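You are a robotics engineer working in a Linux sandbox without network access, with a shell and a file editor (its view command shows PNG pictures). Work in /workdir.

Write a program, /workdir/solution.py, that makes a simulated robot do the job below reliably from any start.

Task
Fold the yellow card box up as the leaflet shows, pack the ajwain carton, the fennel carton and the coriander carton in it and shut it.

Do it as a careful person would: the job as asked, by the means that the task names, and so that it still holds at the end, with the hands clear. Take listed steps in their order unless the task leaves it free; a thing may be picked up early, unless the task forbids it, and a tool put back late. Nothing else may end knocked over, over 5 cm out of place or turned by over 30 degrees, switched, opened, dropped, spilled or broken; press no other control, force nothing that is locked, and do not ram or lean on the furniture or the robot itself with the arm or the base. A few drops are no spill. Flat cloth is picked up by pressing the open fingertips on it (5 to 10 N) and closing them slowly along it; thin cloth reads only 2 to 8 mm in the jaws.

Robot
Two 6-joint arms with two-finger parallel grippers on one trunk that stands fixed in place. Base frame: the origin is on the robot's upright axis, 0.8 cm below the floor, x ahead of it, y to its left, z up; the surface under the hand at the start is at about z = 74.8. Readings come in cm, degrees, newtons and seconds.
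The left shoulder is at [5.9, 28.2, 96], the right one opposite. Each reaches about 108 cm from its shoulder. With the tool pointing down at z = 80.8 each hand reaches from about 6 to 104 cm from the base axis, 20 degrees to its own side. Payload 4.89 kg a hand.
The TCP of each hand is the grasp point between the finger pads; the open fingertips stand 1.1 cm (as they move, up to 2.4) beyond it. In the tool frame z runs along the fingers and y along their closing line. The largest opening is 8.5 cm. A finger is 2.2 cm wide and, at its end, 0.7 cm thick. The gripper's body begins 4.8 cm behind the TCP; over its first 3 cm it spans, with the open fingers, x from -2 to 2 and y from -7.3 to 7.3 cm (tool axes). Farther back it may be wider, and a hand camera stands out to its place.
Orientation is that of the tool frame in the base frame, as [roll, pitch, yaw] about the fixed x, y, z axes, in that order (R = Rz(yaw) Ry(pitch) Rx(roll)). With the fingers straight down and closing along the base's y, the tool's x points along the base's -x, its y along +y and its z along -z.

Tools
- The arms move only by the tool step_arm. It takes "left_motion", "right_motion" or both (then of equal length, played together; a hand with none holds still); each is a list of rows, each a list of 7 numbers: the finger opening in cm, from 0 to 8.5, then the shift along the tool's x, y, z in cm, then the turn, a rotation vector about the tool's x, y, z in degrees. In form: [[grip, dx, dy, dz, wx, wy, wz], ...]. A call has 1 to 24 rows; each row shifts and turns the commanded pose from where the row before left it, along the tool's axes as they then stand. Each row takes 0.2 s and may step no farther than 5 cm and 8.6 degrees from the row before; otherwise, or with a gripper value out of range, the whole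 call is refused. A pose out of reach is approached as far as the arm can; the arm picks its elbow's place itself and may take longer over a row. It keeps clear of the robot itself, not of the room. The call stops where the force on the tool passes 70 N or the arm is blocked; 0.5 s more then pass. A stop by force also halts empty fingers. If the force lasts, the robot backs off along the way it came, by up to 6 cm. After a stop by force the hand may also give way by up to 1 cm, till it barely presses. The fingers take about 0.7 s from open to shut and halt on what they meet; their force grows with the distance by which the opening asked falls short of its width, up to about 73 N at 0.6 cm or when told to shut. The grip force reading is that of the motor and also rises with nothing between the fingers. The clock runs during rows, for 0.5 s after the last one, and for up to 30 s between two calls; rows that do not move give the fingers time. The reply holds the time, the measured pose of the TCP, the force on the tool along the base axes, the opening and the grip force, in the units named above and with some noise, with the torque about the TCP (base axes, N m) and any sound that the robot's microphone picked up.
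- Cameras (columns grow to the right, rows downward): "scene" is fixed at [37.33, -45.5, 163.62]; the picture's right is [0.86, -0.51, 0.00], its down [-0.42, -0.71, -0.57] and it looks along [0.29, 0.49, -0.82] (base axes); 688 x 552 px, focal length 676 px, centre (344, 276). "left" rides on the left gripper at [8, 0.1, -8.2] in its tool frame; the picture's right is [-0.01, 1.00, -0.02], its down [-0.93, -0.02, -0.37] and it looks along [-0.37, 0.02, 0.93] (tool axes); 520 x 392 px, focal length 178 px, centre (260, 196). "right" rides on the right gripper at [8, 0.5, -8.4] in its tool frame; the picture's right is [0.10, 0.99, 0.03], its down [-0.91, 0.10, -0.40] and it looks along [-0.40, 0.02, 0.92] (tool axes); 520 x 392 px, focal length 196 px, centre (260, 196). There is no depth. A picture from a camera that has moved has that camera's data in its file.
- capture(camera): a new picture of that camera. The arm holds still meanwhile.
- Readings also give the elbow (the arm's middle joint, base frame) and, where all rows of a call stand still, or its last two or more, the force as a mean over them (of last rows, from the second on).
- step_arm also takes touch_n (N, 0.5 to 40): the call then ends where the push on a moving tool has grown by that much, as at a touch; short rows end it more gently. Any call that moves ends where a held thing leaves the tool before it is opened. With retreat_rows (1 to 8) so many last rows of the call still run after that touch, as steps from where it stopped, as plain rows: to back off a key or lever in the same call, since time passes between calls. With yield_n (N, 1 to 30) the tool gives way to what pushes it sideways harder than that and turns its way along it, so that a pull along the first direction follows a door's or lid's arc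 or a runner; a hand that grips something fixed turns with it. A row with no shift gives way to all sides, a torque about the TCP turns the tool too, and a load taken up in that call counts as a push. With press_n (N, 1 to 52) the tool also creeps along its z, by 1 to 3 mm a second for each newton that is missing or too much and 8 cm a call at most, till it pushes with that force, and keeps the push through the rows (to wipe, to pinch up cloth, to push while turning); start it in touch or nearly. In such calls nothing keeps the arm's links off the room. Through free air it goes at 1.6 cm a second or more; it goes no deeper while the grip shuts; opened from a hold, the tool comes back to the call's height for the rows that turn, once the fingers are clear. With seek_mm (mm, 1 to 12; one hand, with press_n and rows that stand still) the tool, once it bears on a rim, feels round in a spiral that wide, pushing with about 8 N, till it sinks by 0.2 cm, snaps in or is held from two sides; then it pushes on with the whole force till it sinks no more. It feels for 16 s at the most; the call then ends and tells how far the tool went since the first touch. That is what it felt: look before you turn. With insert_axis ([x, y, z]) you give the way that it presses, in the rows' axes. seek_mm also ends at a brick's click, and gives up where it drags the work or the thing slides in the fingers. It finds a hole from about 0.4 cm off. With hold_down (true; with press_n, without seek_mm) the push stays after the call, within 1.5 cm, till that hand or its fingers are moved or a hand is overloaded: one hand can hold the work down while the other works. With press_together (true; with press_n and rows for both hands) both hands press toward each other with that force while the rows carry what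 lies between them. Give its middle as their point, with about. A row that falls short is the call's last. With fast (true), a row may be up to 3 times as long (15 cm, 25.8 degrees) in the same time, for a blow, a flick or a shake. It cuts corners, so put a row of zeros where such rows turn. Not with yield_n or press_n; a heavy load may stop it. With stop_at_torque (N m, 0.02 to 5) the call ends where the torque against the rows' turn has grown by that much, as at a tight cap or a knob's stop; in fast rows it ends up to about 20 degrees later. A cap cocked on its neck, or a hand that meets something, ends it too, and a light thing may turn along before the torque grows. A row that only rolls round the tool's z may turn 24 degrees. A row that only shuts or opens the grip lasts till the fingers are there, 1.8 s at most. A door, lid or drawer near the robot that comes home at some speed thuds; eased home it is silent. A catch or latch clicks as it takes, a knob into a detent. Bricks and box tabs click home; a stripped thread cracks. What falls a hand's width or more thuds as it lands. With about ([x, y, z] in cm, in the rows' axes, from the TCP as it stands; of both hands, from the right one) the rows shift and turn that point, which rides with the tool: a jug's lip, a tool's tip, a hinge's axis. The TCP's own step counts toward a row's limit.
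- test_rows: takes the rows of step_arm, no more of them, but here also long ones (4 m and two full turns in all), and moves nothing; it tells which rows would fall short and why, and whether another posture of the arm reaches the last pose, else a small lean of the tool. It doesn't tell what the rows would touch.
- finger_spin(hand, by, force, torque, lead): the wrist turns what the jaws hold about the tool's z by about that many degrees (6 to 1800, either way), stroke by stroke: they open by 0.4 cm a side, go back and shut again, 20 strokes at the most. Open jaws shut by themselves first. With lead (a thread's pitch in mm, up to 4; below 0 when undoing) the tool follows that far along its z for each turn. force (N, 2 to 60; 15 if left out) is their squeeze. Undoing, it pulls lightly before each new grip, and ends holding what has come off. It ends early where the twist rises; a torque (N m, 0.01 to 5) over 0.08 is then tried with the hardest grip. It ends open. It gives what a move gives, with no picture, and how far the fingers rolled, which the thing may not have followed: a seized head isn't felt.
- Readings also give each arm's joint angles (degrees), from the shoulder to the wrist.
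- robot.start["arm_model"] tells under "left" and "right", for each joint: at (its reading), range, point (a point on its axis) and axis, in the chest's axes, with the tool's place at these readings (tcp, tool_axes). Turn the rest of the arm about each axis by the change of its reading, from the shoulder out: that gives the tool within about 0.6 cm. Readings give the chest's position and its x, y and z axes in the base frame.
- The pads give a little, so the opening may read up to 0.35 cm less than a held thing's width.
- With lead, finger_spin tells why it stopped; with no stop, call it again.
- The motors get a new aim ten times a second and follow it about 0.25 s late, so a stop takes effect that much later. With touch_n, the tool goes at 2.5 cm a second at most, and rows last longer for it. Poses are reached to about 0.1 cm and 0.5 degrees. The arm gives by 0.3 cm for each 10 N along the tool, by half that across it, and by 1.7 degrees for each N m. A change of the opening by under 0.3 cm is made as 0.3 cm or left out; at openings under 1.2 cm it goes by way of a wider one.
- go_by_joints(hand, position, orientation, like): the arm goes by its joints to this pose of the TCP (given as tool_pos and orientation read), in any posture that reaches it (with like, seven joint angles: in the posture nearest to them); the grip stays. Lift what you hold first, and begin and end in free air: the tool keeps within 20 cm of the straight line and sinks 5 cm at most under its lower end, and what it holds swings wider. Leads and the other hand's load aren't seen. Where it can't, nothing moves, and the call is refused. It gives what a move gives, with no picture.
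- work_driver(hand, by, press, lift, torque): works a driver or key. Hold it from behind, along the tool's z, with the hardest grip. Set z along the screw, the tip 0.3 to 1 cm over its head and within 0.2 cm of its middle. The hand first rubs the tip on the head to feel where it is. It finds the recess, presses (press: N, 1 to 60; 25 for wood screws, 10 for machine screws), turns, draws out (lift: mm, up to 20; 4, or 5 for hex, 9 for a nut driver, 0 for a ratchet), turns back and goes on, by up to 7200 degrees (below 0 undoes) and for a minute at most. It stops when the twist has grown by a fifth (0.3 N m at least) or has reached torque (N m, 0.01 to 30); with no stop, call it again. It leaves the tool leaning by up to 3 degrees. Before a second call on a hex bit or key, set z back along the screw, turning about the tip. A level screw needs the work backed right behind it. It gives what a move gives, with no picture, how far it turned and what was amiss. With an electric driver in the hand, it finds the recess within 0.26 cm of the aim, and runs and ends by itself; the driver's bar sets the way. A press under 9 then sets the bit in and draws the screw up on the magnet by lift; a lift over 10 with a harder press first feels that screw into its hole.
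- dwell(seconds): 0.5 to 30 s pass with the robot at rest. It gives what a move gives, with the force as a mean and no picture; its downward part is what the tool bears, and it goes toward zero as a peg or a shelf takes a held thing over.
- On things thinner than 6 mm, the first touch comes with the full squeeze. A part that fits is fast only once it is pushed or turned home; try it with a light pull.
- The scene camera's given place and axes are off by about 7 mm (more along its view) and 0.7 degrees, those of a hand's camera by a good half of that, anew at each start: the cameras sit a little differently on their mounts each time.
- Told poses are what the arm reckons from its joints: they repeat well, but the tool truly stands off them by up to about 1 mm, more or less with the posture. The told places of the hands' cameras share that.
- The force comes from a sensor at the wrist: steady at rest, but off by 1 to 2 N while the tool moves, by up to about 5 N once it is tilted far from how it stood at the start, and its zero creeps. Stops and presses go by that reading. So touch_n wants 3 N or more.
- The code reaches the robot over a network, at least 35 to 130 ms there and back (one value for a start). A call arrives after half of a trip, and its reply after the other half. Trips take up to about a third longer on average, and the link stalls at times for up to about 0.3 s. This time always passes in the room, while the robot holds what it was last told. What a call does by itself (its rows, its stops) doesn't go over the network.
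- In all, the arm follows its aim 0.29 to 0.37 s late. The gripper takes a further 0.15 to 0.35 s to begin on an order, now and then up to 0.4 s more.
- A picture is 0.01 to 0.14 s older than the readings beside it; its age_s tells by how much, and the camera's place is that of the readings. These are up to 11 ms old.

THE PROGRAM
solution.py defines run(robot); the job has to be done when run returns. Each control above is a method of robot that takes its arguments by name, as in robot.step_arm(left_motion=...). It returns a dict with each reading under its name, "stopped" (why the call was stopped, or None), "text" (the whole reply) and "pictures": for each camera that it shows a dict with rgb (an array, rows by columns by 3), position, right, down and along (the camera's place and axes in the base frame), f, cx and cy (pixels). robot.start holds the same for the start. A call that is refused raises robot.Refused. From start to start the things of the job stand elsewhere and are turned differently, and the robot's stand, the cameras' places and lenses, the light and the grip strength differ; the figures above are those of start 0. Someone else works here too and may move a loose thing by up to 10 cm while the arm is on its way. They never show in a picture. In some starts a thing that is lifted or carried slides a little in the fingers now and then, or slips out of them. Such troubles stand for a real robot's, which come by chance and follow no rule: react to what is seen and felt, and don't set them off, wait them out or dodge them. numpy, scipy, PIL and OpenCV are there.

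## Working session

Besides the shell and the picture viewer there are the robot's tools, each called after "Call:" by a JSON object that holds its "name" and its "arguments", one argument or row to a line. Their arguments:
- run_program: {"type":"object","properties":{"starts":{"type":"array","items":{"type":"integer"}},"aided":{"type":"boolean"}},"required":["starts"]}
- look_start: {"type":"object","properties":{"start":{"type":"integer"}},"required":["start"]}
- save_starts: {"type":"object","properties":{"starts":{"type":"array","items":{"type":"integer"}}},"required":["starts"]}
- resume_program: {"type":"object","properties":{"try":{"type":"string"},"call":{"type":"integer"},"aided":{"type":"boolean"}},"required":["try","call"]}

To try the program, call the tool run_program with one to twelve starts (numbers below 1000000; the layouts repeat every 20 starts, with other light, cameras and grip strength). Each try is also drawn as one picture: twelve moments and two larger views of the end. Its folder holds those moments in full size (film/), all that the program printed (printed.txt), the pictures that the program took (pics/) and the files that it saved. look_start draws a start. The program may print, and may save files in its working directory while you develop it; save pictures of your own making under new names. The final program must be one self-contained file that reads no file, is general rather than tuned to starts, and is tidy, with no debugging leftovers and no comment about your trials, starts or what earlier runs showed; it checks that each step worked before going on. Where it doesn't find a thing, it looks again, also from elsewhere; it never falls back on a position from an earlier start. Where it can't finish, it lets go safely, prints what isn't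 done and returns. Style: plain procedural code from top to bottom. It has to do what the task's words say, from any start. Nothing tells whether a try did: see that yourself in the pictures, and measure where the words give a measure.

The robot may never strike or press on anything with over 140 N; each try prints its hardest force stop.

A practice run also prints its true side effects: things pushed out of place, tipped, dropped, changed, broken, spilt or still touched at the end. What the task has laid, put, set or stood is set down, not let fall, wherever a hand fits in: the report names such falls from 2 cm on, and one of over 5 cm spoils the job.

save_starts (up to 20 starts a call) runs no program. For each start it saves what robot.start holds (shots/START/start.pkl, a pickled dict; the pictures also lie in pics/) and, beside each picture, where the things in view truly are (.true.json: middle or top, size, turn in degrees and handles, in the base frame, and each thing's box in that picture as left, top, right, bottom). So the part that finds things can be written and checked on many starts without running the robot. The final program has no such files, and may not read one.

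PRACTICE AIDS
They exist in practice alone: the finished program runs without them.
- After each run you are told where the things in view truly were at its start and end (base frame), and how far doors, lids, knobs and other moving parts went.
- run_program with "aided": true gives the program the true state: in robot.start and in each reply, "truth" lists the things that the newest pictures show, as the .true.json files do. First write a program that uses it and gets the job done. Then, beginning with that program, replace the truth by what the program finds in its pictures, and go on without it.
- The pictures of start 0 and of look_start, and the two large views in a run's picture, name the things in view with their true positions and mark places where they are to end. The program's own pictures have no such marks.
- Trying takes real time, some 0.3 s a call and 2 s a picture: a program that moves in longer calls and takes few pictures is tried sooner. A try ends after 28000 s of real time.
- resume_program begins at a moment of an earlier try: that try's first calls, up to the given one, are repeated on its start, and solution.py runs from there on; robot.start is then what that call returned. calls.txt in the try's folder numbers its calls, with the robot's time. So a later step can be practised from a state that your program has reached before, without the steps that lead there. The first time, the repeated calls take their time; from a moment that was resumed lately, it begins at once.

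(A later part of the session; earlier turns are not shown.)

```bash
cd /workdir; ./mk; cat dev/p.py
```

```text
def lookout(hand, ahead=58, aside=38, spin=0):
    return vec(ahead, HANDS[hand] * aside, S["box"]["z"] + 32), aim(HANDS[hand] * spin), 8.5


def seek_box(loose={}):
    """Looks for the box from high up, from one place after another."""
    for ahead, aside, spin in ((58, 32, 0), (60, 24, -70), (68, 45, -30), (48, 30, 30)):
        go({hand: [lookout(hand, ahead, aside, spin)] for hand in HANDS})
        if locate_box(pictures(*HANDS), loose):
            return
    raise RuntimeError("the box is not to be seen")


def seek_carton(name):
    for ahead, aside, spin in ((64, 12, -70), (48, 25, 0), (72, 30, 40), (62, -8, -90), (56, 40, -110)):
        go({"left": [lookout("left", 55, 55)], "right": [lookout("right", ahead, aside, spin)]})
        if locate_carton(pictures("right"), name):
            return
    raise RuntimeError(f"the {name} carton is not to be seen")


def survey():
    """Finds the blank, the table's height and edges, the leaflet and the cartons, and how the cameras sit."""
    set_box(dict(thing="box", x=65, y=10, z=74.0, yaw=0, **dict.fromkeys(CREASES, 0.0)))
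    shots = [view(hand, S["robot"].start["pictures"][hand]) for hand in HANDS]
    for left, right in (((60, 40, 0), (50, 26, 0)), ((58, 28, -70), (64, 16, -70))):
        go({"left": [lookout("left", *left)], "right": [lookout("right", *right)]})
        shots += pictures(*HANDS)
    set_box(best_fit(shots, search(shots, S["box"]), dict(x=3, y=3, z=2, yaw=6)))
    if not locate_box(shots, {"z": 1, **MOUNT}):
        seek_box({"z": 2})
    hand, other = sorted(HANDS, key=lambda h: np.linalg.norm(S["shoulder"][h] - S["origin"]))
    above = lambda z: tip_pose((0, 3, z), (-S["box"]["yaw"] - 50 * HANDS[hand], 0, 0), 4)
    go({hand: [above(12), above(2.5)], other: [lookout(other)]})
    if not go({hand: [above(-2)]}, 0.2, touch_n=4):
        raise RuntimeError("the table is not where it was seen")
    set_box({**S["box"], "z": S["box"]["z"] + tip_now(hand)[2] - CARD})
    set_box(fit(shots, S["box"], {"x": 2, "y": 2, "yaw": 6, **MOUNT}, (8, 5, 3, 2, 2)))
    go({hand: [above(15), lookout(hand)]})
    survey_table(shots)
    for name in CARTONS:
        if not locate_carton(shots[1::2], name):
            seek_carton(name)
    if not locate_box(pictures(*HANDS)):
        seek_box()


def slack(hand, pose, shift=0j, turn=1 + 0j):
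    """What a pose leaves to spare of the arm's reach, the wrist's roll and the gap to the leaflet, once it is turned and shifted."""
    p, axes, _ = pose
    shoulder, along = S["shoulder"][hand], complex(*axes[:2, 2]) * turn
    wrist = shift + turn * complex(*p[:2]) - 24.2 * along - complex(*shoulder[:2])
    ahead = np.sqrt(np.maximum(abs(wrist) ** 2 - 13.4 ** 2, 1))
    heading = wrist / (ahead - 13.4j * HANDS[hand])
    last_link = -axes[2, 2] + 1j * (along / heading).real
    stretch = abs(ahead + 1j * (p[2] - 24.2 * axes[2, 2] - shoulder[2]) - 10 * last_link / abs(last_link))
    spin = turned(aim_of(axes)[0]) * turn
    across, closing = ((complex(*axis[:2]) * turn / heading).imag for axis in axes.T[:2])
    roll = np.angle(spin, deg=True) + np.angle((closing - 1j * across) / spin, deg=True)
    gaps = [leaflet_gap(shift + turn * complex(x, y), z - S["box"]["z"]) - radius for x, y, z, radius in hand_spheres(pose)]
    return np.min([81 - stretch, stretch - 18, (174 - abs(roll)) / 2] + gaps, 0)


def carton_pose(carton, way, height, grip):
    """The pose with the fingertips on either side of a carton, that high above its foot."""
    axes = aim(*way)
    return vec(carton["x"], carton["y"], carton["z"] + height) - axes[:, 2] * tip_length(carton["width"]), axes, grip


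def carton_outline(carton):
    corners = np.outer((1, -1), carton["length"] * vec(-0.5, 0, 0.5) + 0.5j * carton["width"]).ravel()
    return place(carton) + turned(carton["yaw"]) * corners


def choose_grasp(carton):
    options = []
    for hand, side in HANDS.items():
        toward = turned(np.angle(complex(*S["shoulder"][hand][:2]) - place(carton), deg=True))
        for spin in np.arange((carton["yaw"] + 130) % 180 - 130, 130, 180):
            for lean in (0, 4, 8, 12):
                way = (spin, lean * toward.real, lean * toward.imag)
                spare = min(slack(hand, carton_pose(carton, way, height, carton["width"] + 1.4)) for height in (0.95, 8))
                options.append((min(spare, 0.8) - 0.04 * lean - 0.001 * abs(spin + 40 * side) - 0.2 * side, hand, way))
    return max(options)[1:]


def make_room(hand, spots):
    """A pose for the other hand that is out of the way while this one works at those spots."""
    other = "left" if hand == "right" else "right"
    return {other: [lookout(other, 55, max(40, max(np.imag(spots) * HANDS[other]) + 38))]}


def felt(hand, newtons):
    """Whether the fingers press that hard, by the mean of two readings."""
    first = S["reply"][hand + "_finger_force"]
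    if first > newtons:
        wait(0.5)
    log(f"  grip {S['pose'][hand][2]:.2f} {first}", *[S["reply"][hand + "_finger_force"]] * (first > newtons))  # DEV
    return first + S["reply"][hand + "_finger_force"] > 2 * newtons


def pick_carton(name, newtons):
    """Takes hold of a carton, closing in small steps till it is just felt and seen to come along; returns whether it did."""
    carton = S["cartons"][name]
    hand, way = choose_grasp(carton)
    hover = carton_pose(carton, way, 8, 8.5)
    high = hover[0] + UP * 10 + 0.05 * (S["shoulder"][hand] - hover[0]), *hover[1:]
    far = np.linalg.norm(hover[0] - S["pose"][hand][0]) > 12
    go({hand: [high] * int(far) + [hover], **make_room(hand, [place(carton), place(S["box"])])})
    if not locate_carton(pictures(hand), name):
        go({hand: [high]})
        seek_carton(name)
        return False
    seen = S["cartons"][name]
    twist = (seen["yaw"] - way[0] + 90) % 180 - 90
    if abs(place(seen) - place(carton)) > 2 or abs(twist) > 12:
        return False
    at = lambda height, grip: carton_pose(seen, (way[0] + twist, *way[1:]), height, grip)
    wide = seen["width"] + 1.2
    go({hand: [at(8, wide), at(seen["height"] + 0.8, wide)]})
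    shots, play, flat = pictures(hand), dict(x=0.3, y=0.3, z=0.2, yaw=2), seen["width"] > 3
    log("  near", name, round(agreement(shots, fit(shots, seen, play, (10, 6, 3))), 2))  # DEV
    if agreement(shots, fit(shots, seen, play, (10, 6, 3))) > 0.25 and not go({hand: [at(0.95, wide)]}, 0.5, touch_n=4):
        for grip in min(seen["width"], S["felt"].get(flat, 8)) + np.arange(0.1, -0.4, -0.02):
            go({hand: [at(0.95, grip + 0.45), at(0.95, grip)]})
            if felt(hand, newtons):
                go({hand: [at(2.5, grip)]})
                shots = pictures(hand)
                log("  raised", *[round(evidence(shots, fit(shots, {**seen, "z": seen["z"] + up}, play))) for up in (0, 1.55)], [round(u["centre"][2] - seen["z"], 1) for k, u in D["T"].items() if name in k])  # DEV
                if best_fit(shots, [seen, {**seen, "z": seen["z"] + 1.55}], play)["z"] > seen["z"] + 0.8:
                    S["felt"][flat], S["carrier"] = grip, hand
                    return True
                go({hand: [at(0.95, grip)]}, 0.5, touch_n=4)
                break
    go({hand: [shifted(hand, (0, 0, 0), wide), at(8, wide)]})
    return False


def move_carton(name, spot, spin, into_box=False):
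    """Sets a carton down at a spot, its length along the given spin of the hand, and makes sure that it lies there."""
    for tries in range(10):
        if not pick_carton(name, 0.45 + 0.07 * tries):
            continue
        hand, carton = S["carrier"], S["cartons"][name]
        grip = S["pose"][hand][2]
        there = {**carton, "x": spot.real, "y": spot.imag, "z": S["box"]["z"] + CARD * into_box}
        at = lambda height, wider=0, shift=0j: carton_pose(nudged(there, shift), (spin, 0, 0), height, grip + wider)
        if not into_box:
            path = [shifted(hand, UP * 1.7), at(4.2)]
        elif abs(place(carton) - place(S["box"])) < 19 or local(vec(carton["x"], carton["y"], 0))[1] > -14:
            path = [shifted(hand, UP * 4.4), at(6.7)]
        else:
            path = [shifted(hand, UP * 1.7), at(4, 0, -17 * turned(spin)), at(6.7, 0, -16 * turned(spin)), at(6.7)]
        go({hand: path}, 2.5)
        log(f"  carried {S['reply'][hand + '_finger_force']}")  # DEV
        go({hand: [at(0.95)]}, 0.5, touch_n=4)
        S["carrier"] = None
        go({hand: [shifted(hand, (0, 0, 0), grip + 0.55), at(7, 0.55), at(13, 8.5 - grip)]})
        if not locate_carton(pictures(hand), name):
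            seek_carton(name)
        miss = (place(S["cartons"][name]) - spot) / turned(spin)
        if abs(miss.real) < 1.5 and abs(miss.imag) < 0.6 and abs(sind(S["cartons"][name]["yaw"] - spin)) < 0.15:
            return
    raise RuntimeError(f"the {name} carton could not be set down in its place")


def room(needs, centre, turn):
    """What the box would leave to spare at other places: for the hands' poses, and for spots that have to be on the table."""
    poses, spots = needs
    by = turn / turned(S["box"]["yaw"])
    spare = [slack(hand, pose, centre - by * place(S["box"]), by) for hand, pose in poses]
    spare += [measure(centre + turn * spot) for spot in spots for measure in (on_table, leaflet_gap)]
    return np.min(spare + [(18 - abs(np.angle(turn, deg=True))) / 2, centre.imag + 4], 0)


def room_here(needs):
    return room(needs, place(S["box"]), turned(S["box"]["yaw"]))


def carton_room(centre, turn, names=CARTONS):
    return np.min([beside_blank((spot - centre) / turn) for name in names for spot in carton_outline(S["cartons"][name])], 0)


def best_place(needs, least_gap=-np.inf):
    """The place and turn for the box with enough to spare, at least that gap to the cartons and a short way to go."""
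    x, y, yaw = (v.ravel() for v in np.mgrid[50:85:0.5, -5:30:1.0, -16:17:2.0])
    centre, turn = x + 1j * y, turned(yaw)
    way = abs(centre - place(S["box"])) + 15 * abs(turn - turned(S["box"]["yaw"]))
    gap = carton_room(centre, turn)
    k = np.argmax(np.minimum(room(needs, centre, turn), 3) + 0.03 * np.clip(gap, -8, 5) - 0.02 * way - 100 * (gap < least_gap))
    return centre[k], turn[k]


def park_carton(name, centre, turn):
    """Puts a carton where it is clear of the blank, as that lies now and as it is to lie."""
    spots = GRID[::2, ::2].reshape(-1, 2) @ (1, 1j)
    clear = np.minimum(beside_blank((spots - centre) / turn) - 3, beside_blank((spots - place(S["box"])) / turned(S["box"]["yaw"])))
    spare = [on_table(spots) - 7, leaflet_gap(spots) - 12, clear - 7]
    spare += [abs(spots - spot) - 7.5 for other in CARTONS if other != name for spot in carton_outline(S["cartons"][other])]
    for hand in ("right", choose_grasp(S["cartons"][name])[0]):
        spare.append(23 - abs(abs(spots - complex(*S["shoulder"][hand][:2])) - 62))
    score = 10 * np.minimum(np.min(spare, 0), 0) + np.minimum(clear, 20) - 0.1 * abs(spots - centre + 30j) - 10 * (spots.imag > centre.imag)
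    move_carton(name, spots[score.argmax()], np.angle(-S["front"][1], deg=True))


def push_arcs():
    """Pushes with two fingertips on an edge, which the blank follows without slipping: the spot and inward direction
    of the edge, and the shift and turn of the box frame along the way."""
    edges = [(-19.05j, 1j), (33.71j, -1j), (12.64 + 23j, -1), (-12.64 + 23j, 1)]
    for name, side in (("far side", 1), ("near side", -1)):
        if S["box"][name] < 3:
            edges += [(complex(side * 13.92, y), -side) for y in (-8, -1, 6.5)]
    middle, gyration, travel = 7j, 17.5, np.r_[0:8:1.0, 8:29:2.0]
    rows = [(spot, inward, inward * turned(slant), spot + 1j * inward * offset - middle)
            for spot, inward in edges for slant in (-12, 0, 12) for offset in (-2.5, 0, 2.5)]
    spot, inward, way, arm = np.array(rows).T[..., None]
    angle = (np.conj(arm) * way).imag / gyration ** 2 * travel
    turn = np.exp(1j * angle)
    return spot, inward, middle + way * travel * np.exp(0.5j * angle) * np.sinc(angle / 2 / np.pi) - turn * middle, turn


def blank_room(centre, turn):
    """How far the sliding blank is from the leaflet, the cartons and from tipping off the table."""
    corners = [complex(side * x, y) for side in (1, -1) for x, y in ((8.8, -19), (13.8, -14), (14, 12), (12.7, 28), (7, 33.7))]
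    foot, out = S["leaflet"]
    spare = [leaflet_gap(centre + turn * corner) for corner in corners]
    spare += [beside_blank((foot + end * out - centre) / turn) for end in (-21.5j, 21.5j)]
    middle = centre + 6.5j * turn
    return np.min(spare + [carton_room(centre, turn), on_table(middle) - 6, 25 - ((middle - foot) / out).imag], 0)


def pusher_room(spot, across):
    """What each hand has to spare at the spots, its fingers spread along the given direction, both on the table or both beyond it."""
    fingers = np.array([spot + 4 * across, spot - 4 * across])
    inside = on_table(fingers)
    spare = [np.maximum(inside.min(0) - 1.8, -inside.max(0) - 3.5), *(leaflet_gap(fingers) - 2)]
    spare += [leaflet_gap(spot + knuckle * across, 4) - 3 for knuckle in (7, -7)]
    spare += [abs(fingers - p).min(0) - 3.5 for carton in S["cartons"].values() for p in carton_outline(carton)]
    spare += [abs(spot - blocked) - 5 for blocked in S["blocked"]] + [spot.real - 24.5]
    left, right = (abs(spot - complex(*S["shoulder"][hand][:2])) for hand in HANDS)
    return np.array([np.min(spare + [89.5 - own, own - 28.5, other - 36], 0) for own, other in ((left, right), (right, left))])


def plan_push(needs, goal, goal_turn):
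    """The first of a short series of pushes to a place with enough room: the hand, its spots and its ways; None if there is none."""
    spot, inward, shift, twist = push_arcs()
    start, start_turn = place(S["box"]), turned(S["box"]["yaw"])
    enough, margin = min(room(needs, goal, goal_turn), 3) - 0.8, min(blank_room(start, start_turn) - 0.1, 1)
    beam, visited = [(start, start_turn, 0, None)], []
    for depth in range(10):
        centre, turn = (np.array([node[k] for node in beam])[:, None, None] for k in (0, 1))
        centre, turn = centre + turn * shift, turn * twist
        able = pusher_room(centre + turn * (spot - 1.4 * inward), 1j * inward * turn) > min(depth, 0.7)
        able = np.logical_and.accumulate(able & (blank_room(centre, turn) > margin), -1)
        nodes = np.argwhere(able.any(0))
        centre, turn = centre[able.any(0)], turn[able.any(0)]
        cost = abs(centre - goal + 6.5j * (turn - goal_turn)) + 30 * abs(np.angle(turn / goal_turn))
        near = np.flatnonzero(cost < 25)
        spare = np.minimum(room(needs, centre[near], turn[near]), carton_room(centre[near], turn[near]) - 1.5)
        cost[near] = np.where(spare > enough, -100 - 3 * np.minimum(spare, 3.5), cost[near])
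        effort = np.array([node[2] for node in beam])[nodes[:, 0]] + 0.15 * nodes[:, 2]
        cost += effort
        cells = np.round(centre / 3) + 1000 * np.round(np.angle(turn) / 0.15)
        order = np.argsort(cost)
        order = order[~np.isin(cells[order], visited) | (cost[order] < 0)]
        chosen = order[np.sort(np.unique(cells[order], return_index=True)[1])[:100]]
        visited += list(cells[chosen])
        beam = [(centre[k], turn[k], effort[k], beam[parent][3] or (arc, step, able[:, parent, arc, step]))
                for k, (parent, arc, step) in zip(chosen, nodes[chosen])]
        if not beam:
            return None
        if cost.min() < 0:
            arc, step, hands = beam[0][3]
            turns = start_turn * twist[arc, :step + 1]
            spots = start + start_turn * shift[arc, :step + 1] + turns * (spot[arc] - 1.1 * inward[arc])
            hand = max(np.array(list(HANDS))[hands], key=lambda h: HANDS[h] * (spots.imag.mean() - 5))
            S["depth"] = depth + 1  # DEV
            S["planned"] = start + start_turn * shift[arc, step], turns[-1]  # DEV
            return str(hand), spots, turns * inward[arc]
    return None


def push_blank(hand, spots, inward):
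    spins = np.degrees(np.unwrap(np.angle(inward)))
    spins -= 180 * np.round(spins.mean() / 180)
    at = lambda spot, spin, z: (vec(spot.real, spot.imag, S["box"]["z"] + z + tip_length(7)), aim(spin), 7)
    first, last = spots[0] - 0.7 * inward[0], spots[-1] - 0.4 * inward[-1]
    home = complex(*S["shoulder"][hand][:2]) - spots
    home *= 0.18 * (1 - 55 / abs(home))
    go({hand: [at(first + home[0], spins[0], 16), at(first, spins[0], 6)], **make_room(hand, spots)})
    before = S["box"]
    if not locate_box(pictures(*HANDS)) or abs(place(S["box"]) - place(before)) + abs(S["box"]["yaw"] - before["yaw"]) / 4 < 1.5:
        go({hand: [at(first, spins[0], 1)]})
        go({hand: [at(first, spins[0], -1)]}, 0.25, touch_n=3)
        press = {"press_n": 4} if on_table(first) > 0 else {}
        rep(f"down {on_table(first):.1f}", hand)  # DEV
        go({hand: [at(spot, spin, tip_now(hand)[2]) for spot, spin in zip(spots, spins)]}, 1.5, **press)
        rep("pushed", hand)  # DEV
        resync(hand)
        go({hand: [at(last, spins[-1], 0.3), at(last, spins[-1], 6), at(last + home[-1], spins[-1], 16)]})
        log("  planned", np.round(S["planned"][0], 1), round(np.angle(S["planned"][1], deg=True)), S["depth"], hand)  # DEV


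def place_blank():
    """Slides the blank to where both hands can work on it, after moving cartons that lie in the way.
    The ends of a push that is cut short, or that doesn't move the blank, stay barred for later ones."""
    for tries in range(16):
        needs = blank_needs()
        goal = best_place(needs)
        here = place(S["box"]), turned(S["box"]["yaw"])
        placed = room(needs, *here) > min(room(needs, *goal), 3) - 1.5 - 0.08 * tries
        log("  room", np.round(room(needs, *here), 1), np.round(room(needs, *goal), 1), goal[0], round(np.angle(goal[1], deg=True)))  # DEV
        in_way = [name for name in CARTONS if carton_room(*(here if placed else goal), [name]) < (2.5 if placed else 4.5)]
        if placed and not in_way:
            return
        push = not in_way and plan_push(needs, *goal)
        if in_way:
            park_carton(in_way[0], *(here if placed else goal))
        elif push:
            S["blocked"] += [push[1][0], push[1][-1]]
            push_blank(*push)
        elif S["blocked"]:
            del S["blocked"][:2]
        else:
            park_carton(min(CARTONS, key=lambda name: carton_room(*here, [name])), *goal)
        seek_box()
        if push and abs(place(S["box"]) - here[0]) + 15 * abs(turned(S["box"]["yaw"]) - here[1]) > 0.25 * abs(push[1][-1] - push[1][0]):
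            del S["blocked"][-2:]
    raise RuntimeError("the blank could not be brought within reach")
```

```bash
cd /workdir; ls runs/063_start104; wc -l runs/063_start104/calls.txt; tail -150 runs/063_start104/calls.txt | cut -c1-200 | head -90
```

```text
calls.txt
film
film.png
pics
printed.txt
solution.py
563 runs/063_start104/calls.txt
414 721.7 s capture
415 724.8 s step_arm
416 725.9 s dwell
417 726.0 s capture
418 726.0 s capture
419 730.3 s step_arm
420 731.4 s dwell
421 731.4 s capture
422 733.9 s step_arm
423 735.0 s dwell
424 735.1 s capture
425 736.9 s step_arm
426 738.5 s step_arm
427 740.5 s step_arm
428 742.2 s step_arm
429 744.0 s step_arm
430 745.9 s step_arm
431 747.6 s step_arm
432 749.3 s step_arm
433 750.4 s dwell
434 751.3 s step_arm
435 752.3 s dwell
436 752.4 s capture
437 758.0 s step_arm
438 761.1 s step_arm
439 763.5 s step_arm
440 764.6 s dwell
441 764.6 s capture
442 767.8 s step_arm
443 768.8 s dwell
444 768.9 s capture
445 769.0 s capture
446 771.8 s step_arm
447 773.5 s step_arm
448 776.2 s step_arm
449 779.5 s step_arm
450 783.6 s step_arm
451 784.7 s dwell
452 784.8 s capture
453 786.9 s step_arm
454 788.0 s dwell
455 788.0 s capture
456 789.8 s step_arm
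457 791.3 s step_arm
458 793.0 s step_arm
459 794.8 s step_arm
460 795.8 s dwell
461 796.7 s step_arm
462 797.8 s dwell
463 797.9 s capture
464 799.2 s step_arm
465 800.9 s step_arm
466 802.4 s step_arm
467 803.5 s dwell
468 803.5 s capture
469 806.0 s step_arm
470 807.1 s dwell
471 807.2 s capture
472 808.9 s step_arm
473 810.6 s step_arm
474 812.5 s step_arm
475 814.3 s step_arm
476 816.0 s step_arm
477 817.9 s step_arm
478 819.8 s step_arm
479 821.6 s step_arm
480 822.6 s dwell
481 823.5 s step_arm
482 824.6 s dwell
483 824.7 s capture
484 830.2 s step_arm
485 833.3 s step_arm
486 836.5 s step_arm
487 837.5 s dwell
488 837.6 s capture
489 840.7 s step_arm
490 841.8 s dwell
491 841.9 s capture
492 841.9 s capture
493 845.0 s step_arm
494 846.0 s dwell
495 846.1 s capture
496 846.2 s capture
497 850.8 s step_arm
498 853.5 s step_arm
499 855.6 s step_arm
500 860.0 s step_arm
501 862.3 s step_arm
502 865.6 s step_arm
503 868.1 s step_arm
```

Call:
{"name": "run_program", "arguments": {
  "starts": [104,109,24,9],
  "aided": true
}}

```text
start 104: the program ran to its end; ended at 869 s after 499 calls; force stops 0; side effects: none; picture: runs/064_start104/film.png
truly, at the start (base frame, cm): yellow card box middle [65.1, 18.0, 74.5], turned 57.0 degrees; ajwain carton middle [53.3, -6.6, 75.6], turned 34.0 degrees; yellow card box inside top [65.0, 18.1, 74.7], turned 57.0 degrees; fennel carton middle [70.8, -9.4, 75.6], turned 157.0 degrees; coriander carton middle [53.0, -27.6, 75.6], turned 162.0 degrees; yellow card box right back ear middle [62.2, 33.7, 74.5], turned to 0.0 degrees (shut 90.0, open 0.0); yellow card box right side middle [71.4, 27.7, 74.5], turned to -0.0 degrees (shut 90.0, open 0.0); yellow card box back wall middle [55.8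, 24.1, 74.5], turned to -0.0 degrees (shut 90.0, open 0.0); yellow card box right lid wing middle [52.5, 38.8, 74.5], turned to 0.0 degrees (shut 90.0, open 0.0); yellow card box lid middle [47.0, 29.8, 74.5], turned to -0.0 degrees (shut 90.0, open 0.0); yellow card box right front ear middle [80.8, 21.6, 74.5], turned to -0.0 degrees (shut 90.0, open 0.0); yellow card box front wall middle [74.4, 12.0, 74.5], turned to -0.0 degrees (shut 90.0, open 0.0); yellow card box left back ear middle [49.6, 14.3, 74.5], turned to 0.0 degrees (shut 90.0, open 0.0); yellow card box left side middle [58.8, 8.3, 74.5], turned to 0.0 degrees (shut 90.0, open 0.0); yellow card box wall top middle [76.7, 10.5, 74.5], turned to -0.0 degrees (shut 90.0, open 0.0); yellow card box left lid wing middle [41.0, 21.1, 74.5], turned to 0.0 degrees (shut 90.0, open 0.0)
truly, at the end (base frame, cm): yellow card box back wall middle [58.4, 29.8, 77.0], turned to 87.3 degrees (shut 90.0, open 0.0); yellow card box lid middle [59.8, 21.9, 79.4], turned to 92.2 degrees (shut 90.0, open 0.0); yellow card box left lid wing middle [51.2, 20.0, 77.5], turned to 88.0 degrees (shut 90.0, open 0.0); yellow card box right side middle [69.0, 22.8, 77.0], turned to 89.3 degrees (shut 90.0, open 0.0); yellow card box left side middle [50.9, 19.6, 77.0], turned to 90.1 degrees (shut 90.0, open 0.0); yellow card box wall top middle [61.4, 13.0, 79.4], turned to 88.4 degrees (shut 90.0, open 0.0); yellow card box lid flap middle [61.3, 13.8, 77.5], turned to 87.3 degrees (shut 90.0, open 0.0); yellow card box inner wall middle [61.3, 13.4, 77.0], turned to 90.7 degrees (shut 90.0, open 0.0); yellow card box front wall middle [61.5, 12.7, 77.0], turned to 89.4 degrees (shut 90.0, open 0.0)
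truly, parts that move: yellow card box right back ear turns from 90 (shut) to 0 (open) degrees: 0 at the start, -2 to 136.3 on the way, 89.4 at the end; yellow card box right side turns from 90 (shut) to 0 (open) degrees: -0 at the start, -0 to 135.4 on the way, 89.3 at the end; yellow card box back wall turns from 90 (shut) to 0 (open) degrees: -0 at the start, -0.1 to 90.5 on the way, 87.3 at the end; yellow card box right lid wing turns from 90 (shut) to 0 (open) degrees: 0 at the start, -0.4 to 150.9 on the way, 88.5 at the end; yellow card box lid turns from 90 (shut) to 0 (open) degrees: -0 at the start, -1.3 to 92.2 on the way, 92.2 at the end; yellow card box right front ear turns from 90 (shut) to 0 (open) degrees: -0 at the start, -2 to 136 on the way, 89.6 at the end; yellow card box front wall turns from 90 (shut) to 0 (open) degrees: -0 at the start, -0 to 96.7 on the way, 89.4 at the end; yellow card box left back ear turns from 90 (shut) to 0 (open) degrees: 0 at the start, -4.6 to 137.1 on the way, 89.4 at the end
The box is folded, packed and shut.

start 109: the program ran to its end; ended at 659 s after 368 calls; force stops 0; side effects: none; picture: runs/064_start109/film.png
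truly, at the start (base frame, cm): yellow card box middle [74.2, 10.8, 73.7], turned -10.0 degrees; ajwain carton middle [58.4, -15.4, 74.6], turned -170.0 degrees; yellow card box inside top [74.2, 11.0, 73.9], turned -10.0 degrees; fennel carton middle [83.8, -26.9, 74.6], turned -15.0 degrees; coriander carton middle [66.8, -30.4, 74.6], turned 61.0 degrees; yellow card box left side middle [62.8, 12.8, 73.7], turned to 0.0 degrees (shut 90.0, open 0.0); yellow card box left back ear middle [64.8, 23.7, 73.7], turned to 0.0 degrees (shut 90.0, open 0.0); yellow card box left front ear middle [60.9, 1.8, 73.7], turned to -0.0 degrees (shut 90.0, open 0.0); yellow card box back wall middle [76.1, 21.7, 73.7], turned to -0.0 degrees (shut 90.0, open 0.0); yellow card box left lid wing middle [67.6, 34.3, 73.7], turned to 0.0 degrees (shut 90.0, open 0.0); yellow card box front wall middle [72.3, -0.1, 73.7], turned to -0.0 degrees (shut 90.0, open 0.0); yellow card box wall top middle [71.8, -2.8, 73.7], turned to -0.0 degrees (shut 90.0, open 0.0); yellow card box lid middle [78.0, 32.1, 73.7], turned to 0.0 degrees (shut 90.0, open 0.0); yellow card box inner wall middle [71.3, -5.4, 73.7], turned to 0.0 degrees (shut 90.0, open 0.0); yellow card box right side middle [85.6, 8.8, 73.7], turned to 0.0 degrees (shut 90.0, open 0.0); yellow card box right back ear middle [87.5, 19.6, 73.7], turned to 0.0 degrees (shut 90.0, open 0.0)
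truly, at the end (base frame, cm): yellow card box wall top middle [72.1, -8.4, 78.5], turned to 90.7 degrees (shut 90.0, open 0.0); yellow card box back wall middle [69.8, 8.6, 76.1], turned to 87.3 degrees (shut 90.0, open 0.0); yellow card box front wall middle [72.2, -8.7, 76.1], turned to 89.4 degrees (shut 90.0, open 0.0); yellow card box inner wall middle [72.1, -8.0, 76.2], turned to 88.4 degrees (shut 90.0, open 0.0); yellow card box lid flap middle [72.0, -7.6, 76.5], turned to 86.7 degrees (shut 90.0, open 0.0)
truly, parts that move: yellow card box left side turns from 90 (shut) to 0 (open) degrees: 0 at the start, 0 to 136 on the way, 89.9 at the end; yellow card box left back ear turns from 90 (shut) to 0 (open) degrees: 0 at the start, -3.1 to 136.9 on the way, 89.4 at the end; yellow card box left front ear turns from 90 (shut) to 0 (open) degrees: -0 at the start, -3.1 to 137.3 on the way, 89.6 at the end; yellow card box back wall turns from 90 (shut) to 0 (open) degrees: -0 at the start, -0.4 to 90.5 on the way, 87.3 at the end; yellow card box left lid wing turns from 90 (shut) to 0 (open) degrees: 0 at the start, -0.2 to 150.4 on the way, 88.2 at the end; yellow card box front wall turns from 90 (shut) to 0 (open) degrees: -0 at the start, -0 to 96 on the way, 89.4 at the end; yellow card box wall top turns from 90 (shut) to 0 (open) degrees: -0 at the start, -0 to 98.7 on the way, 90.7 at the end; yellow card box lid turns from 90 (shut) to 0 (open) degrees: 0 at the start, -1.2 to 92.9 on the way, 92.9 at the end
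The box is folded, packed and shut.

start 24: the program ran to its end; ended at 764 s after 439 calls; force stops 0; side effects: none; picture: runs/064_start24/film.png
truly, at the start (base frame, cm): yellow card box middle [65.1, 18.0, 74.5], turned 57.0 degrees; ajwain carton middle [53.3, -6.6, 75.6], turned 34.0 degrees; yellow card box inside top [65.0, 18.1, 74.7], turned 57.0 degrees; fennel carton middle [70.8, -9.4, 75.6], turned 157.0 degrees; coriander carton middle [53.0, -27.7, 75.6], turned 162.0 degrees; yellow card box right back ear middle [62.2, 33.7, 74.5], turned to 0.0 degrees (shut 90.0, open 0.0); yellow card box right side middle [71.4, 27.7, 74.5], turned to -0.0 degrees (shut 90.0, open 0.0); yellow card box right lid wing middle [52.5, 38.8, 74.5], turned to 0.0 degrees (shut 90.0, open 0.0); yellow card box right front ear middle [80.8, 21.6, 74.5], turned to -0.0 degrees (shut 90.0, open 0.0); yellow card box back wall middle [55.8, 24.0, 74.5], turned to -0.0 degrees (shut 90.0, open 0.0); yellow card box lid middle [47.0, 29.8, 74.5], turned to -0.0 degrees (shut 90.0, open 0.0); yellow card box left front ear middle [68.3, 2.2, 74.5], turned to -0.0 degrees (shut 90.0, open 0.0); yellow card box front wall middle [74.4, 12.0, 74.5], turned to -0.0 degrees (shut 90.0, open 0.0); leaflet middle [97.9, 18.6, 87.7], turned -81.0 degrees; yellow card box left side middle [58.8, 8.3, 74.5], turned to 0.0 degrees (shut 90.0, open 0.0); yellow card box wall top middle [76.7, 10.5, 74.5], turned to -0.0 degrees (shut 90.0, open 0.0)
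truly, at the end (base frame, cm): yellow card box inside top [61.5, 20.7, 74.7], turned 5.0 degrees; yellow card box back wall middle [60.7, 29.2, 77.0], turned to 87.4 degrees (shut 90.0, open 0.0); yellow card box lid middle [61.5, 21.2, 79.2], turned to 93.8 degrees (shut 90.0, open 0.0); yellow card box left lid wing middle [52.8, 20.1, 77.3], turned to 88.7 degrees (shut 90.0, open 0.0); yellow card box left side middle [52.4, 19.6, 77.0], turned to 89.6 degrees (shut 90.0, open 0.0); yellow card box right side middle [70.6, 21.4, 77.0], turned to 89.7 degrees (shut 90.0, open 0.0); yellow card box wall top middle [62.3, 12.2, 79.4], turned to 88.4 degrees (shut 90.0, open 0.0); yellow card box inner wall middle [62.3, 12.6, 77.0], turned to 90.8 degrees (shut 90.0, open 0.0); yellow card box front wall middle [62.3, 11.9, 77.0], turned to 89.4 degrees (shut 90.0, open 0.0)
truly, parts that move: yellow card box right back ear turns from 90 (shut) to 0 (open) degrees: 0 at the start, -1.1 to 135.9 on the way, 89.4 at the end; yellow card box right side turns from 90 (shut) to 0 (open) degrees: -0 at the start, -0 to 134.8 on the way, 89.7 at the end; yellow card box right lid wing turns from 90 (shut) to 0 (open) degrees: 0 at the start, -0.6 to 151.6 on the way, 89 at the end; yellow card box right front ear turns from 90 (shut) to 0 (open) degrees: -0 at the start, -1.1 to 136.1 on the way, 89.6 at the end; yellow card box back wall turns from 90 (shut) to 0 (open) degrees: -0 at the start, -0.4 to 90.5 on the way, 87.4 at the end; yellow card box lid turns from 90 (shut) to 0 (open) degrees: -0 at the start, -1.3 to 93.8 on the way, 93.8 at the end; yellow card box left front ear turns from 90 (shut) to 0 (open) degrees: -0 at the start, -5.7 to 134.9 on the way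, 89.6 at the end; yellow card box front wall turns from 90 (shut) to 0 (open) degrees: -0 at the start, -0 to 96.5 on the way, 89.4 at the end
The box is folded, packed and shut.

start 9: the program ran to its end; ended at 764 s after 399 calls; force stops 0; side effects: none; picture: runs/064_start9/film.png
truly, at the start (base frame, cm): yellow card box middle [74.2, 10.8, 73.7], turned -10.0 degrees; ajwain carton middle [58.4, -15.4, 74.6], turned -170.0 degrees; yellow card box inside top [74.2, 11.0, 73.9], turned -10.0 degrees; fennel carton middle [83.8, -26.9, 74.6], turned -15.0 degrees; coriander carton middle [66.8, -30.4, 74.6], turned 61.0 degrees; yellow card box left back ear middle [64.8, 23.7, 73.7], turned to 0.0 degrees (shut 90.0, open 0.0); yellow card box left side middle [62.8, 12.8, 73.7], turned to 0.0 degrees (shut 90.0, open 0.0); yellow card box left lid wing middle [67.6, 34.3, 73.7], turned to 0.0 degrees (shut 90.0, open 0.0); yellow card box left front ear middle [60.9, 1.8, 73.7], turned to -0.0 degrees (shut 90.0, open 0.0); yellow card box back wall middle [76.1, 21.7, 73.7], turned to -0.0 degrees (shut 90.0, open 0.0); yellow card box inner wall middle [71.3, -5.4, 73.7], turned to 0.0 degrees (shut 90.0, open 0.0); yellow card box wall top middle [71.8, -2.8, 73.7], turned to -0.0 degrees (shut 90.0, open 0.0); yellow card box lid middle [78.0, 32.1, 73.7], turned to 0.0 degrees (shut 90.0, open 0.0); yellow card box front wall middle [72.3, -0.1, 73.7], turned to -0.0 degrees (shut 90.0, open 0.0); yellow card box right front ear middle [83.6, -2.3, 73.7], turned to -0.0 degrees (shut 90.0, open 0.0)
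truly, at the end (base frame, cm): yellow card box back wall middle [70.7, 13.8, 76.1], turned to 87.3 degrees (shut 90.0, open 0.0); yellow card box lid middle [72.0, 5.9, 78.5], turned to 92.8 degrees (shut 90.0, open 0.0); yellow card box left lid wing middle [63.4, 4.1, 76.6], turned to 87.8 degrees (shut 90.0, open 0.0)
truly, parts that move: yellow card box left back ear turns from 90 (shut) to 0 (open) degrees: 0 at the start, -2.3 to 137.6 on the way, 89.4 at the end; yellow card box left side turns from 90 (shut) to 0 (open) degrees: 0 at the start, 0 to 135.6 on the way, 89.9 at the end; yellow card box left lid wing turns from 90 (shut) to 0 (open) degrees: 0 at the start, -0.2 to 150.2 on the way, 87.8 at the end; yellow card box left front ear turns from 90 (shut) to 0 (open) degrees: -0 at the start, -2.4 to 135.6 on the way, 89.6 at the end; yellow card box back wall turns from 90 (shut) to 0 (open) degrees: -0 at the start, -0.7 to 90.5 on the way, 87.3 at the end; yellow card box inner wall turns from 90 (shut) to 0 (open) degrees: 0 at the start, -0.9 to 119.1 on the way, 93.3 at the end; yellow card box wall top turns from 90 (shut) to 0 (open) degrees: -0 at the start, -0 to 98.8 on the way, 85.8 at the end; yellow card box lid turns from 90 (shut) to 0 (open) degrees: 0 at the start, -2 to 92.8 on the way, 92.8 at the end
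The box is folded, packed and shut.
```

```bash
cd /workdir; for s in 104 109 24 9; do echo "--- $s"; sed -n '/== 8/,$p' runs/064_start$s/log.txt | grep -v TEXT | cut -c1-170; done
```

```text
--- 104
== 8 pack the cartons t=630.2
LAG left 0.71 635.5
636 look56 ajwain a0.86 at 53.4,-6.5,-146 w4.00 err 0.1 0.1 -0 w3.8 tilt0
  near ajwain 0.76
  grip 4.10 0.0
  grip 4.08 0.0
  grip 4.06 0.0
  grip 4.04 0.0
  grip 4.02 0.1
  grip 4.00 0.2
  grip 3.98 0.1
  grip 3.96 0.0
  grip 3.94 0.1
  grip 3.92 0.1
  grip 3.90 0.1
  grip 3.88 0.1
  grip 3.86 0.0
  grip 3.84 0.0
  grip 3.82 1.0 1.4
  raised -3 13 [np.float64(2.7)]
  carried 1.3
684 look57 ajwain a0.85 at 63.0,23.0,-81 w4.03 err 0.0 0.1 0 w3.8 tilt0
LAG left 0.62 686.6
688 look58 box a0.76 at 59.8,21.9,9 err -0.0 0.1 -0.0 0.0
LAG left 0.71 692.3
693 look59 fennel a0.84 at 70.9,-9.4,-23 w3.95 err 0.1 0.0 -0 w3.8 tilt0
  near fennel 0.87
  grip 3.92 0.0
  grip 3.90 0.0
  grip 3.88 0.1
  grip 3.86 0.1
  grip 3.84 0.5 0.9
  raised 14 -3 [np.float64(1.2)]
LAG left 0.72 715.3
716 look60 fennel a0.88 at 71.0,-9.2,-23 w3.95 err 0.1 0.1 -0 w3.8 tilt0
  near fennel 0.8
  grip 3.92 0.0
  grip 3.90 0.0
  grip 3.88 0.0
  grip 3.86 0.0
  grip 3.84 0.0
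  grip 3.82 0.1
  grip 3.80 0.1
  grip 3.78 1.6 2.0
  raised -8 13 [np.float64(2.6)]
  carried 1.7
753 look61 fennel a0.76 at 56.4,22.9,-81 w3.84 err -0.1 0.7 0 w3.8 tilt0
LAG left 0.6 755.9
757 look62 box a0.70 at 59.8,21.9,9 err -0.0 0.1 -0.0 0.0
LAG left 0.74 759.9
760 wing l -9.06 17.90 11.13 g0.3 F0,0,0 l=0 f=54 | -0.1 -0.1 0.8
LAG left 0.65 767.4
LAG left 0.68 771.6
773 look63 coriander a0.88 at 53.2,-27.6,-18 w4.03 err 0.2 -0.0 0 w3.8 tilt0
  near coriander 0.88
  grip 3.88 0.2
  grip 3.86 0.0
  grip 3.84 0.0
  grip 3.82 0.0
  grip 3.80 2.0 2.6
  raised -3 10 [np.float64(2.7)]
  carried 1.9
802 look64 coriander a0.81 at 59.8,22.6,-81 w4.01 err 0.0 -0.1 0 w3.8 tilt0
LAG left 0.6 805.4
806 look65 box a0.70 at 59.7,21.9,10 err -0.0 0.1 -0.0 0.1
== 9 shut the lid t=806.5
LAG left 0.59 809.6
811 look66 box a0.60 at 59.7,21.9,10 err -0.0 0.1 -0.0 0.1
LAG left 0.55 815.5
816 hold r -9.09 -3.76 3.71 g0.3 F5,4,-0  | 0.0 -0.2 -0.1
LAG left 0.39 818.3
818 swing l 0.80 5.24 11.10 g6.6 F1,3,1 bw=90 l=31 fbe=90 | 0.1 -0.3 -0.8
818 A r -9.06 -3.81 3.71 g0.3 F6,3,-1  | 0.1 -0.3 -0.8
LAG left 0.48 820.4
820 58 l 0.79 4.36 7.85 g6.6 F1,1,3 l=56 | 0.1 -0.3 -0.8
820 B r -9.07 -3.78 3.71 g0.3 F4,3,-0  | 0.1 -0.3 -0.8
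LAG left 0.34 824.5
824 braced l -0.26 8.47 3.91 g6.7 F1,4,1 nbe=90 | 0.1 -0.3 -0.5
827 free l -0.24 3.37 8.42 g6.7 F1,2,1  | 0.1 -0.4 -0.6
LAG left 0.49 830.3
830 67 l -0.25 2.71 7.20 g6.7 F1,1,2 l=68 | 0.1 -0.7 -0.4
833 pushed l -0.25 2.95 7.12 g6.7 F1,10,-2 bw=85 l=76 f=109 | 0.1 -0.3 0.1
834 72 l -0.26 2.79 6.81 g6.8 F0,12,0 l=81 | 0.1 -0.2 -0.1
835 76 l -0.20 2.69 6.51 g6.8 F1,12,3 l=83 f=106 | 0.2 -0.2 0.1
836 80 l -0.18 2.56 6.07 g6.8 F1,13,5 f=104 | 0.1 -0.2 -0.1
STOP stopped in row 2 (left hand): the held thing left the tool; the comman
LAG left 0.43 839.2
839 90 l -0.23 2.21 5.09 g6.6 F1,1,2 l=92 f=87 | 0.1 -0.7 0.1
LAG left 0.6 849.5
LAG left 0.6 858.3
  scan lid [88, 89]:160 [88, 90]:159
859 look67 box a0.90 at 59.9,21.2,10 err -0.1 0.0 -0.0 0.1 bw89/87 l89/92 f87/87
== done t=859.4
('ajw', array([5.7, 0.6, 1.5]), 0) ('fen', array([-5.3,  1. ,  1.5]), 0) ('cor', array([0.3, 0.9, 1.5]), 0)
fw=89 wt=88 iw=91 bw=87 l=92 f=87 fs=89 ns=90 nW=88
--- 109
== 8 pack the cartons t=477.3
484 look38 ajwain a0.57 at 76.3,-34.7,-177 w4.04 err 0.4 0.2 -2 w4.2 tilt15
  near ajwain 0.5
  grip 4.14 9.0 8.9
  raised -9 -2 [np.float64(4.0)]
  carried 8.8
506 look39 ajwain a0.90 at 74.2,0.5,-81 w4.26 err 0.0 -0.1 0 w4.2 tilt0
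LAG left 0.34 509.2
510 look40 box a0.79 at 71.0,-0.1,8 err 0.0 0.0 -0.1 -0.1
516 look41 fennel a0.84 at 83.9,-26.9,-15 w4.20 err 0.1 -0.0 0 w4.2 tilt0
  near fennel 0.94
  grip 4.24 0.1
  grip 4.22 0.0
  grip 4.20 0.0
  grip 4.18 0.0
  grip 4.16 1.7 1.4
  raised -4 26 [np.float64(2.7)]
  carried 2.0
545 look42 fennel a0.92 at 67.6,0.3,-82 w4.14 err -0.0 0.1 0 w4.2 tilt0
LAG left 0.39 547.5
548 look43 box a0.79 at 71.0,-0.1,8 err -0.0 0.0 -0.1 -0.1
LAG left 0.35 551.5
552 wing l -8.81 18.73 10.72 g0.3 F-0,-0,1 l=-0 f=54 | -0.0 0.1 0.2
LAG left 0.33 559.6
564 look44 coriander a0.80 at 72.1,-31.1,-119 w4.00 err 0.1 -0.0 0 w4.2 tilt0
566 look45 coriander a0.87 at 72.1,-31.1,-119 w4.21 err 0.1 -0.0 0 w4.2 tilt0
  near coriander 0.87
  grip 4.26 0.0
  grip 4.24 0.1
  grip 4.22 0.0
  grip 4.20 0.0
  grip 4.18 1.5 0.3
  raised -2 21 [np.float64(2.7)]
  carried 0.5
594 look46 coriander a0.92 at 70.8,0.8,-82 w4.16 err 0.0 0.0 0 w4.2 tilt0
598 look47 box a0.78 at 70.9,0.0,8 err -0.0 0.0 -0.1 -0.0
== 9 shut the lid t=598.1
602 look48 box a0.72 at 70.9,0.0,8 err -0.0 0.0 -0.1 -0.1
607 hold r -9.12 -3.71 3.78 g0.3 F-4,-1,3  | -0.0 -0.0 -0.1
610 swing l 1.05 5.65 10.98 g6.6 F-0,3,0 bw=90 l=29 fbe=90 | 0.0 -0.2 -0.6
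610 A r -9.13 -3.80 3.75 g0.3 F-5,-4,2  | 0.0 -0.2 -0.6
612 58 l 0.99 4.79 7.79 g6.7 F-0,1,3 l=55 | 0.1 -0.2 -0.4
612 B r -9.12 -3.75 3.75 g0.3 F-4,-2,2  | 0.1 -0.2 -0.4
616 braced l -0.12 8.82 3.86 g6.6 F-1,2,2 nbe=90 | 0.0 -0.2 -0.4
618 free l -0.09 3.88 8.27 g6.6 F-1,1,2  | 0.1 -0.2 -0.6
622 67 l -0.05 3.14 7.14 g6.6 F-1,0,3 l=68 | 0.1 -0.3 -0.5
624 pushed l -0.04 3.26 7.07 g6.7 F-1,6,0 bw=85 l=76 f=107 | 0.1 -0.1 -0.2
625 72 l -0.07 3.05 6.69 g6.7 F-1,7,5 l=80 | 0.1 -0.0 -0.3
626 76 l -0.07 2.97 6.42 g6.7 F-1,5,6 l=82 | 0.1 -0.0 -0.5
627 80 l -0.06 2.85 6.09 g6.7 F-2,7,8 f=103 | 0.1 -0.0 -0.3
629 90 l -0.04 2.56 5.03 g6.6 F-1,-1,4 l=92 f=87 | 0.1 -0.2 -0.4
  scan lid [86, 91]:146 [88, 90]:147
649 look49 box a0.89 at 70.9,-0.2,8 err -0.1 -0.1 -0.1 0.0 bw86/87 l91/93 f87/87
== done t=649.3
('ajw', array([6. , 0.3, 1.4]), 0) ('fen', array([-5.7,  0.9,  1.4]), 0) ('cor', array([0.1, 0.9, 1.4]), 0)
fw=89 wt=91 iw=88 bw=87 l=93 f=87 fs=90 ns=90
--- 24
== 8 pack the cartons t=557.8
LAG left 0.44 563.0
564 look50 ajwain a0.90 at 53.4,-6.6,-146 w3.96 err 0.1 0.0 -0 w3.8 tilt0
  near ajwain 0.68
  grip 4.06 0.1
  grip 4.04 0.0
  grip 4.02 0.1
  grip 4.00 0.0
  grip 3.98 0.1
  grip 3.96 0.0
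  grip 3.94 0.0
  grip 3.92 0.1
  grip 3.90 0.0
  grip 3.88 0.1
  grip 3.86 0.0
  grip 3.84 0.0
  grip 3.82 0.0
  grip 3.80 3.1 2.7
  raised 5 15 [np.float64(2.7)]
  carried 2.5
607 look51 ajwain a0.89 at 64.7,21.8,-85 w3.99 err 0.0 0.0 0 w3.8 tilt0
LAG left 0.43 609.9
611 look52 box a0.76 at 61.5,20.8,5 err -0.1 0.0 0.0 0.3
LAG left 0.4 615.5
616 look53 fennel a0.92 at 70.8,-9.5,-23 w3.92 err 0.0 -0.1 -0 w3.8 tilt0
  near fennel 0.85
  grip 3.90 0.2
  grip 3.88 0.0
  grip 3.86 0.1
  grip 3.84 0.1
  grip 3.82 0.0
  grip 3.80 0.2
  grip 3.78 2.1 2.5
  raised 1 19 [np.float64(2.7)]
  carried 2.4
648 look54 fennel a0.88 at 58.2,21.4,-85 w3.84 err 0.0 -0.0 0 w3.8 tilt0
LAG left 0.42 651.5
653 look55 box a0.75 at 61.6,20.8,5 err -0.0 0.0 0.0 0.3
LAG left 0.48 655.5
656 wing l -8.82 18.46 10.76 g0.3 F-0,0,1 l=-0 f=56 | 0.0 0.0 0.3
LAG left 0.43 662.9
LAG left 0.42 667.0
668 look56 coriander a0.90 at 53.1,-27.7,-18 w3.95 err 0.1 -0.0 0 w3.8 tilt0
  near coriander 0.93
  grip 3.88 0.0
  grip 3.86 0.1
  grip 3.84 0.1
  grip 3.82 0.2
  grip 3.80 0.2
  grip 3.78 0.2
  grip 3.76 4.3 4.2
  raised -6 17 [np.float64(2.7)]
  carried 4.0
700 look57 coriander a0.85 at 61.4,21.6,-84 w3.95 err -0.0 -0.0 1 w3.8 tilt0
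LAG left 0.44 702.6
704 look58 box a0.77 at 61.5,20.9,5 err -0.1 0.0 0.0 -0.1
== 9 shut the lid t=703.7
LAG left 0.42 706.8
708 look59 box a0.69 at 61.5,20.9,5 err -0.1 -0.0 0.0 -0.1
LAG left 0.36 712.5
712 hold r -9.25 -3.71 3.73 g0.3 F5,-0,1  | -0.1 0.0 0.3
715 swing l 1.02 5.44 10.98 g6.6 F-1,2,1 bw=90 l=31 fbe=90 | -0.0 -0.2 -0.2
715 A r -9.20 -3.79 3.73 g0.3 F5,-2,1  | -0.0 -0.2 -0.2
717 58 l 1.03 4.64 7.75 g6.6 F-1,1,3 l=57 | -0.1 -0.0 -0.1
717 B r -9.22 -3.75 3.74 g0.3 F4,-1,1  | -0.1 -0.0 -0.1
LAG left 0.37 721.4
721 braced l -0.15 8.60 3.81 g6.6 F0,1,2 nbe=90 | -0.1 -0.0 0.0
724 free l -0.10 3.61 8.24 g6.7 F-1,1,2  | -0.0 -0.2 0.1
LAG left 0.34 726.9
727 67 l -0.11 2.91 7.09 g6.7 F-1,0,2 l=67 | -0.1 -0.7 0.0
730 pushed l -0.10 3.10 7.02 g6.7 F-1,6,-0 bw=85 l=76 f=110 | -0.0 -0.2 0.2
730 72 l -0.10 2.98 6.58 g6.7 F-1,7,3 l=80 | -0.0 -0.0 0.1
731 76 l -0.06 2.84 6.28 g6.7 F-2,7,5 l=82 f=107 | -0.0 -0.0 0.0
732 80 l -0.05 2.76 6.05 g6.7 F-2,8,8  | -0.0 -0.0 0.0
LAG left 0.34 734.4
734 90 l -0.11 2.45 4.90 g6.7 F-1,0,2 bw=87 l=94 | -0.0 -0.4 0.3
LAG left 0.44 744.6
LAG left 0.47 753.4
  scan lid [87, 90]:130 [87, 90]:136
754 look60 box a0.89 at 61.5,20.4,6 err -0.0 -0.1 0.0 0.2 bw88/87 l90/94 f87/86
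== done t=754.4
('ajw', array([5.4, 0.9, 1.5]), 0) ('fen', array([-5.6,  1.2,  1.5]), 0) ('cor', array([-0.1,  0.9,  1.5]), 0)
fw=89 wt=88 iw=91 bw=87 l=94 f=86 fs=90 ns=90 nW=89
--- 9
== 8 pack the cartons t=550.8
LAG left 0.45 557.2
558 look42 ajwain a0.89 at 75.8,-35.0,-176 w4.25 err 0.0 -0.1 0 w4.2 tilt0
  near ajwain 0.87
  grip 4.26 0.2
  grip 4.24 0.1
  grip 4.22 0.1
  grip 4.20 0.1
  grip 4.18 1.2 1.0
  raised -4 22 [np.float64(2.5)]
  carried 0.9
592 look43 ajwain a0.87 at 75.2,6.6,-80 w4.27 err 0.1 0.1 1 w4.2 tilt0
LAG left 0.48 595.0
596 look44 box a0.72 at 72.0,5.2,10 err -0.0 0.0 0.0 -0.1
LAG left 0.45 600.8
602 look45 fennel a0.88 at 83.9,-27.0,-15 w4.19 err 0.1 -0.1 0 w4.2 tilt0
  near fennel 0.88
  grip 4.28 0.1
  grip 4.26 0.1
  grip 4.24 0.1
  grip 4.22 0.2
  grip 4.20 0.1
  grip 4.18 0.0
  grip 4.16 1.6 1.3
  raised -1 18 [np.float64(2.6)]
  carried 1.3
638 look46 fennel a0.92 at 68.5,5.7,-80 w4.13 err 0.1 0.1 -0 w4.2 tilt0
LAG left 0.47 641.6
643 look47 box a0.74 at 71.9,5.2,10 err -0.1 0.0 0.0 -0.2
LAG left 0.54 646.0
646 wing l -8.75 18.19 10.98 g0.3 F-0,-0,0 l=-0 f=55 | -0.0 0.0 0.2
LAG left 0.45 653.8
LAG left 0.47 657.1
658 look48 coriander a0.94 at 66.9,-30.4,-118 w4.22 err 0.1 -0.0 1 w4.2 tilt0
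LAG right 0.31 660.6
  near coriander 0.94
  grip 4.26 0.2
  grip 4.24 0.1
  grip 4.22 0.1
LAG right 0.31 671.3
  grip 4.20 0.1
  grip 4.18 0.1
  grip 4.16 1.2 1.5
LAG right 0.32 677.7
  raised 3 19 [np.float64(2.6)]
  carried 1.4
692 look49 coriander a0.90 at 71.7,6.1,-80 w4.22 err 0.0 0.0 -0 w4.2 tilt0
LAG left 0.53 695.2
696 look50 box a0.76 at 72.0,5.3,10 err -0.0 0.0 0.0 -0.2
== 9 shut the lid t=696.3
LAG left 0.53 699.8
701 look51 box a0.68 at 71.9,5.3,10 err -0.0 -0.0 0.0 -0.3
LAG left 0.5 706.3
706 hold r -9.12 -3.72 3.70 g0.3 F-2,1,1  | -0.0 -0.0 0.1
LAG left 0.43 709.5
710 swing l 1.01 5.55 10.77 g6.7 F1,3,-0 bw=90 l=31 fbe=90 | 0.0 -0.2 -0.4
710 A r -9.11 -3.79 3.71 g0.3 F-3,-3,2  | 0.0 -0.2 -0.4
LAG left 0.37 711.8
712 58 l 0.96 4.77 7.62 g6.7 F-0,-0,3 l=57 | 0.1 -0.2 -0.7
712 B r -9.11 -3.74 3.71 g0.3 F-2,0,2  | 0.1 -0.2 -0.7
LAG left 0.48 716.2
716 braced l -0.10 8.76 3.63 g6.6 F-1,1,1 nbe=90 | 0.0 -0.2 -0.5
719 free l -0.05 3.82 8.00 g6.6 F-1,2,1  | 0.1 -0.2 -0.6
LAG left 0.49 722.1
722 67 l -0.09 3.15 6.88 g6.6 F-0,1,1 l=70 | 0.1 -0.2 -0.7
725 pushed l -0.09 3.30 6.87 g6.7 F-1,6,1 bw=86 l=77 f=106 | 0.1 -0.0 -0.5
726 72 l -0.09 3.09 6.55 g6.7 F0,6,3 l=81 | 0.1 0.1 -0.1
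727 76 l -0.07 2.93 6.22 g6.7 F-3,6,7 l=83 f=103 | 0.1 0.1 -0.2
728 80 l -0.05 2.85 5.96 g6.7 F-2,6,9 f=100 | 0.1 0.1 -0.2
STOP stopped in row 3 (left hand): the held thing left the tool; the comman
732 90 l -0.03 2.65 5.28 g6.6 F-0,-0,-1 l=93 f=87 | 0.1 -0.2 -0.3
  scan lid [88, 89]:130 [89, 88]:142
753 look52 box a0.84 at 72.1,5.1,10 err 0.0 -0.1 0.0 0.2 bw89/87 l89/93 f87/87
== done t=753.0
('ajw', array([5.6, 0.9, 1.3]), 0) ('fen', array([-5.9,  1.2,  1.3]), 0) ('cor', array([-0.2,  0.9,  1.3]), 0)
fw=89 wt=86 iw=93 bw=87 l=93 f=87 fs=90 ns=90 nW=88
```

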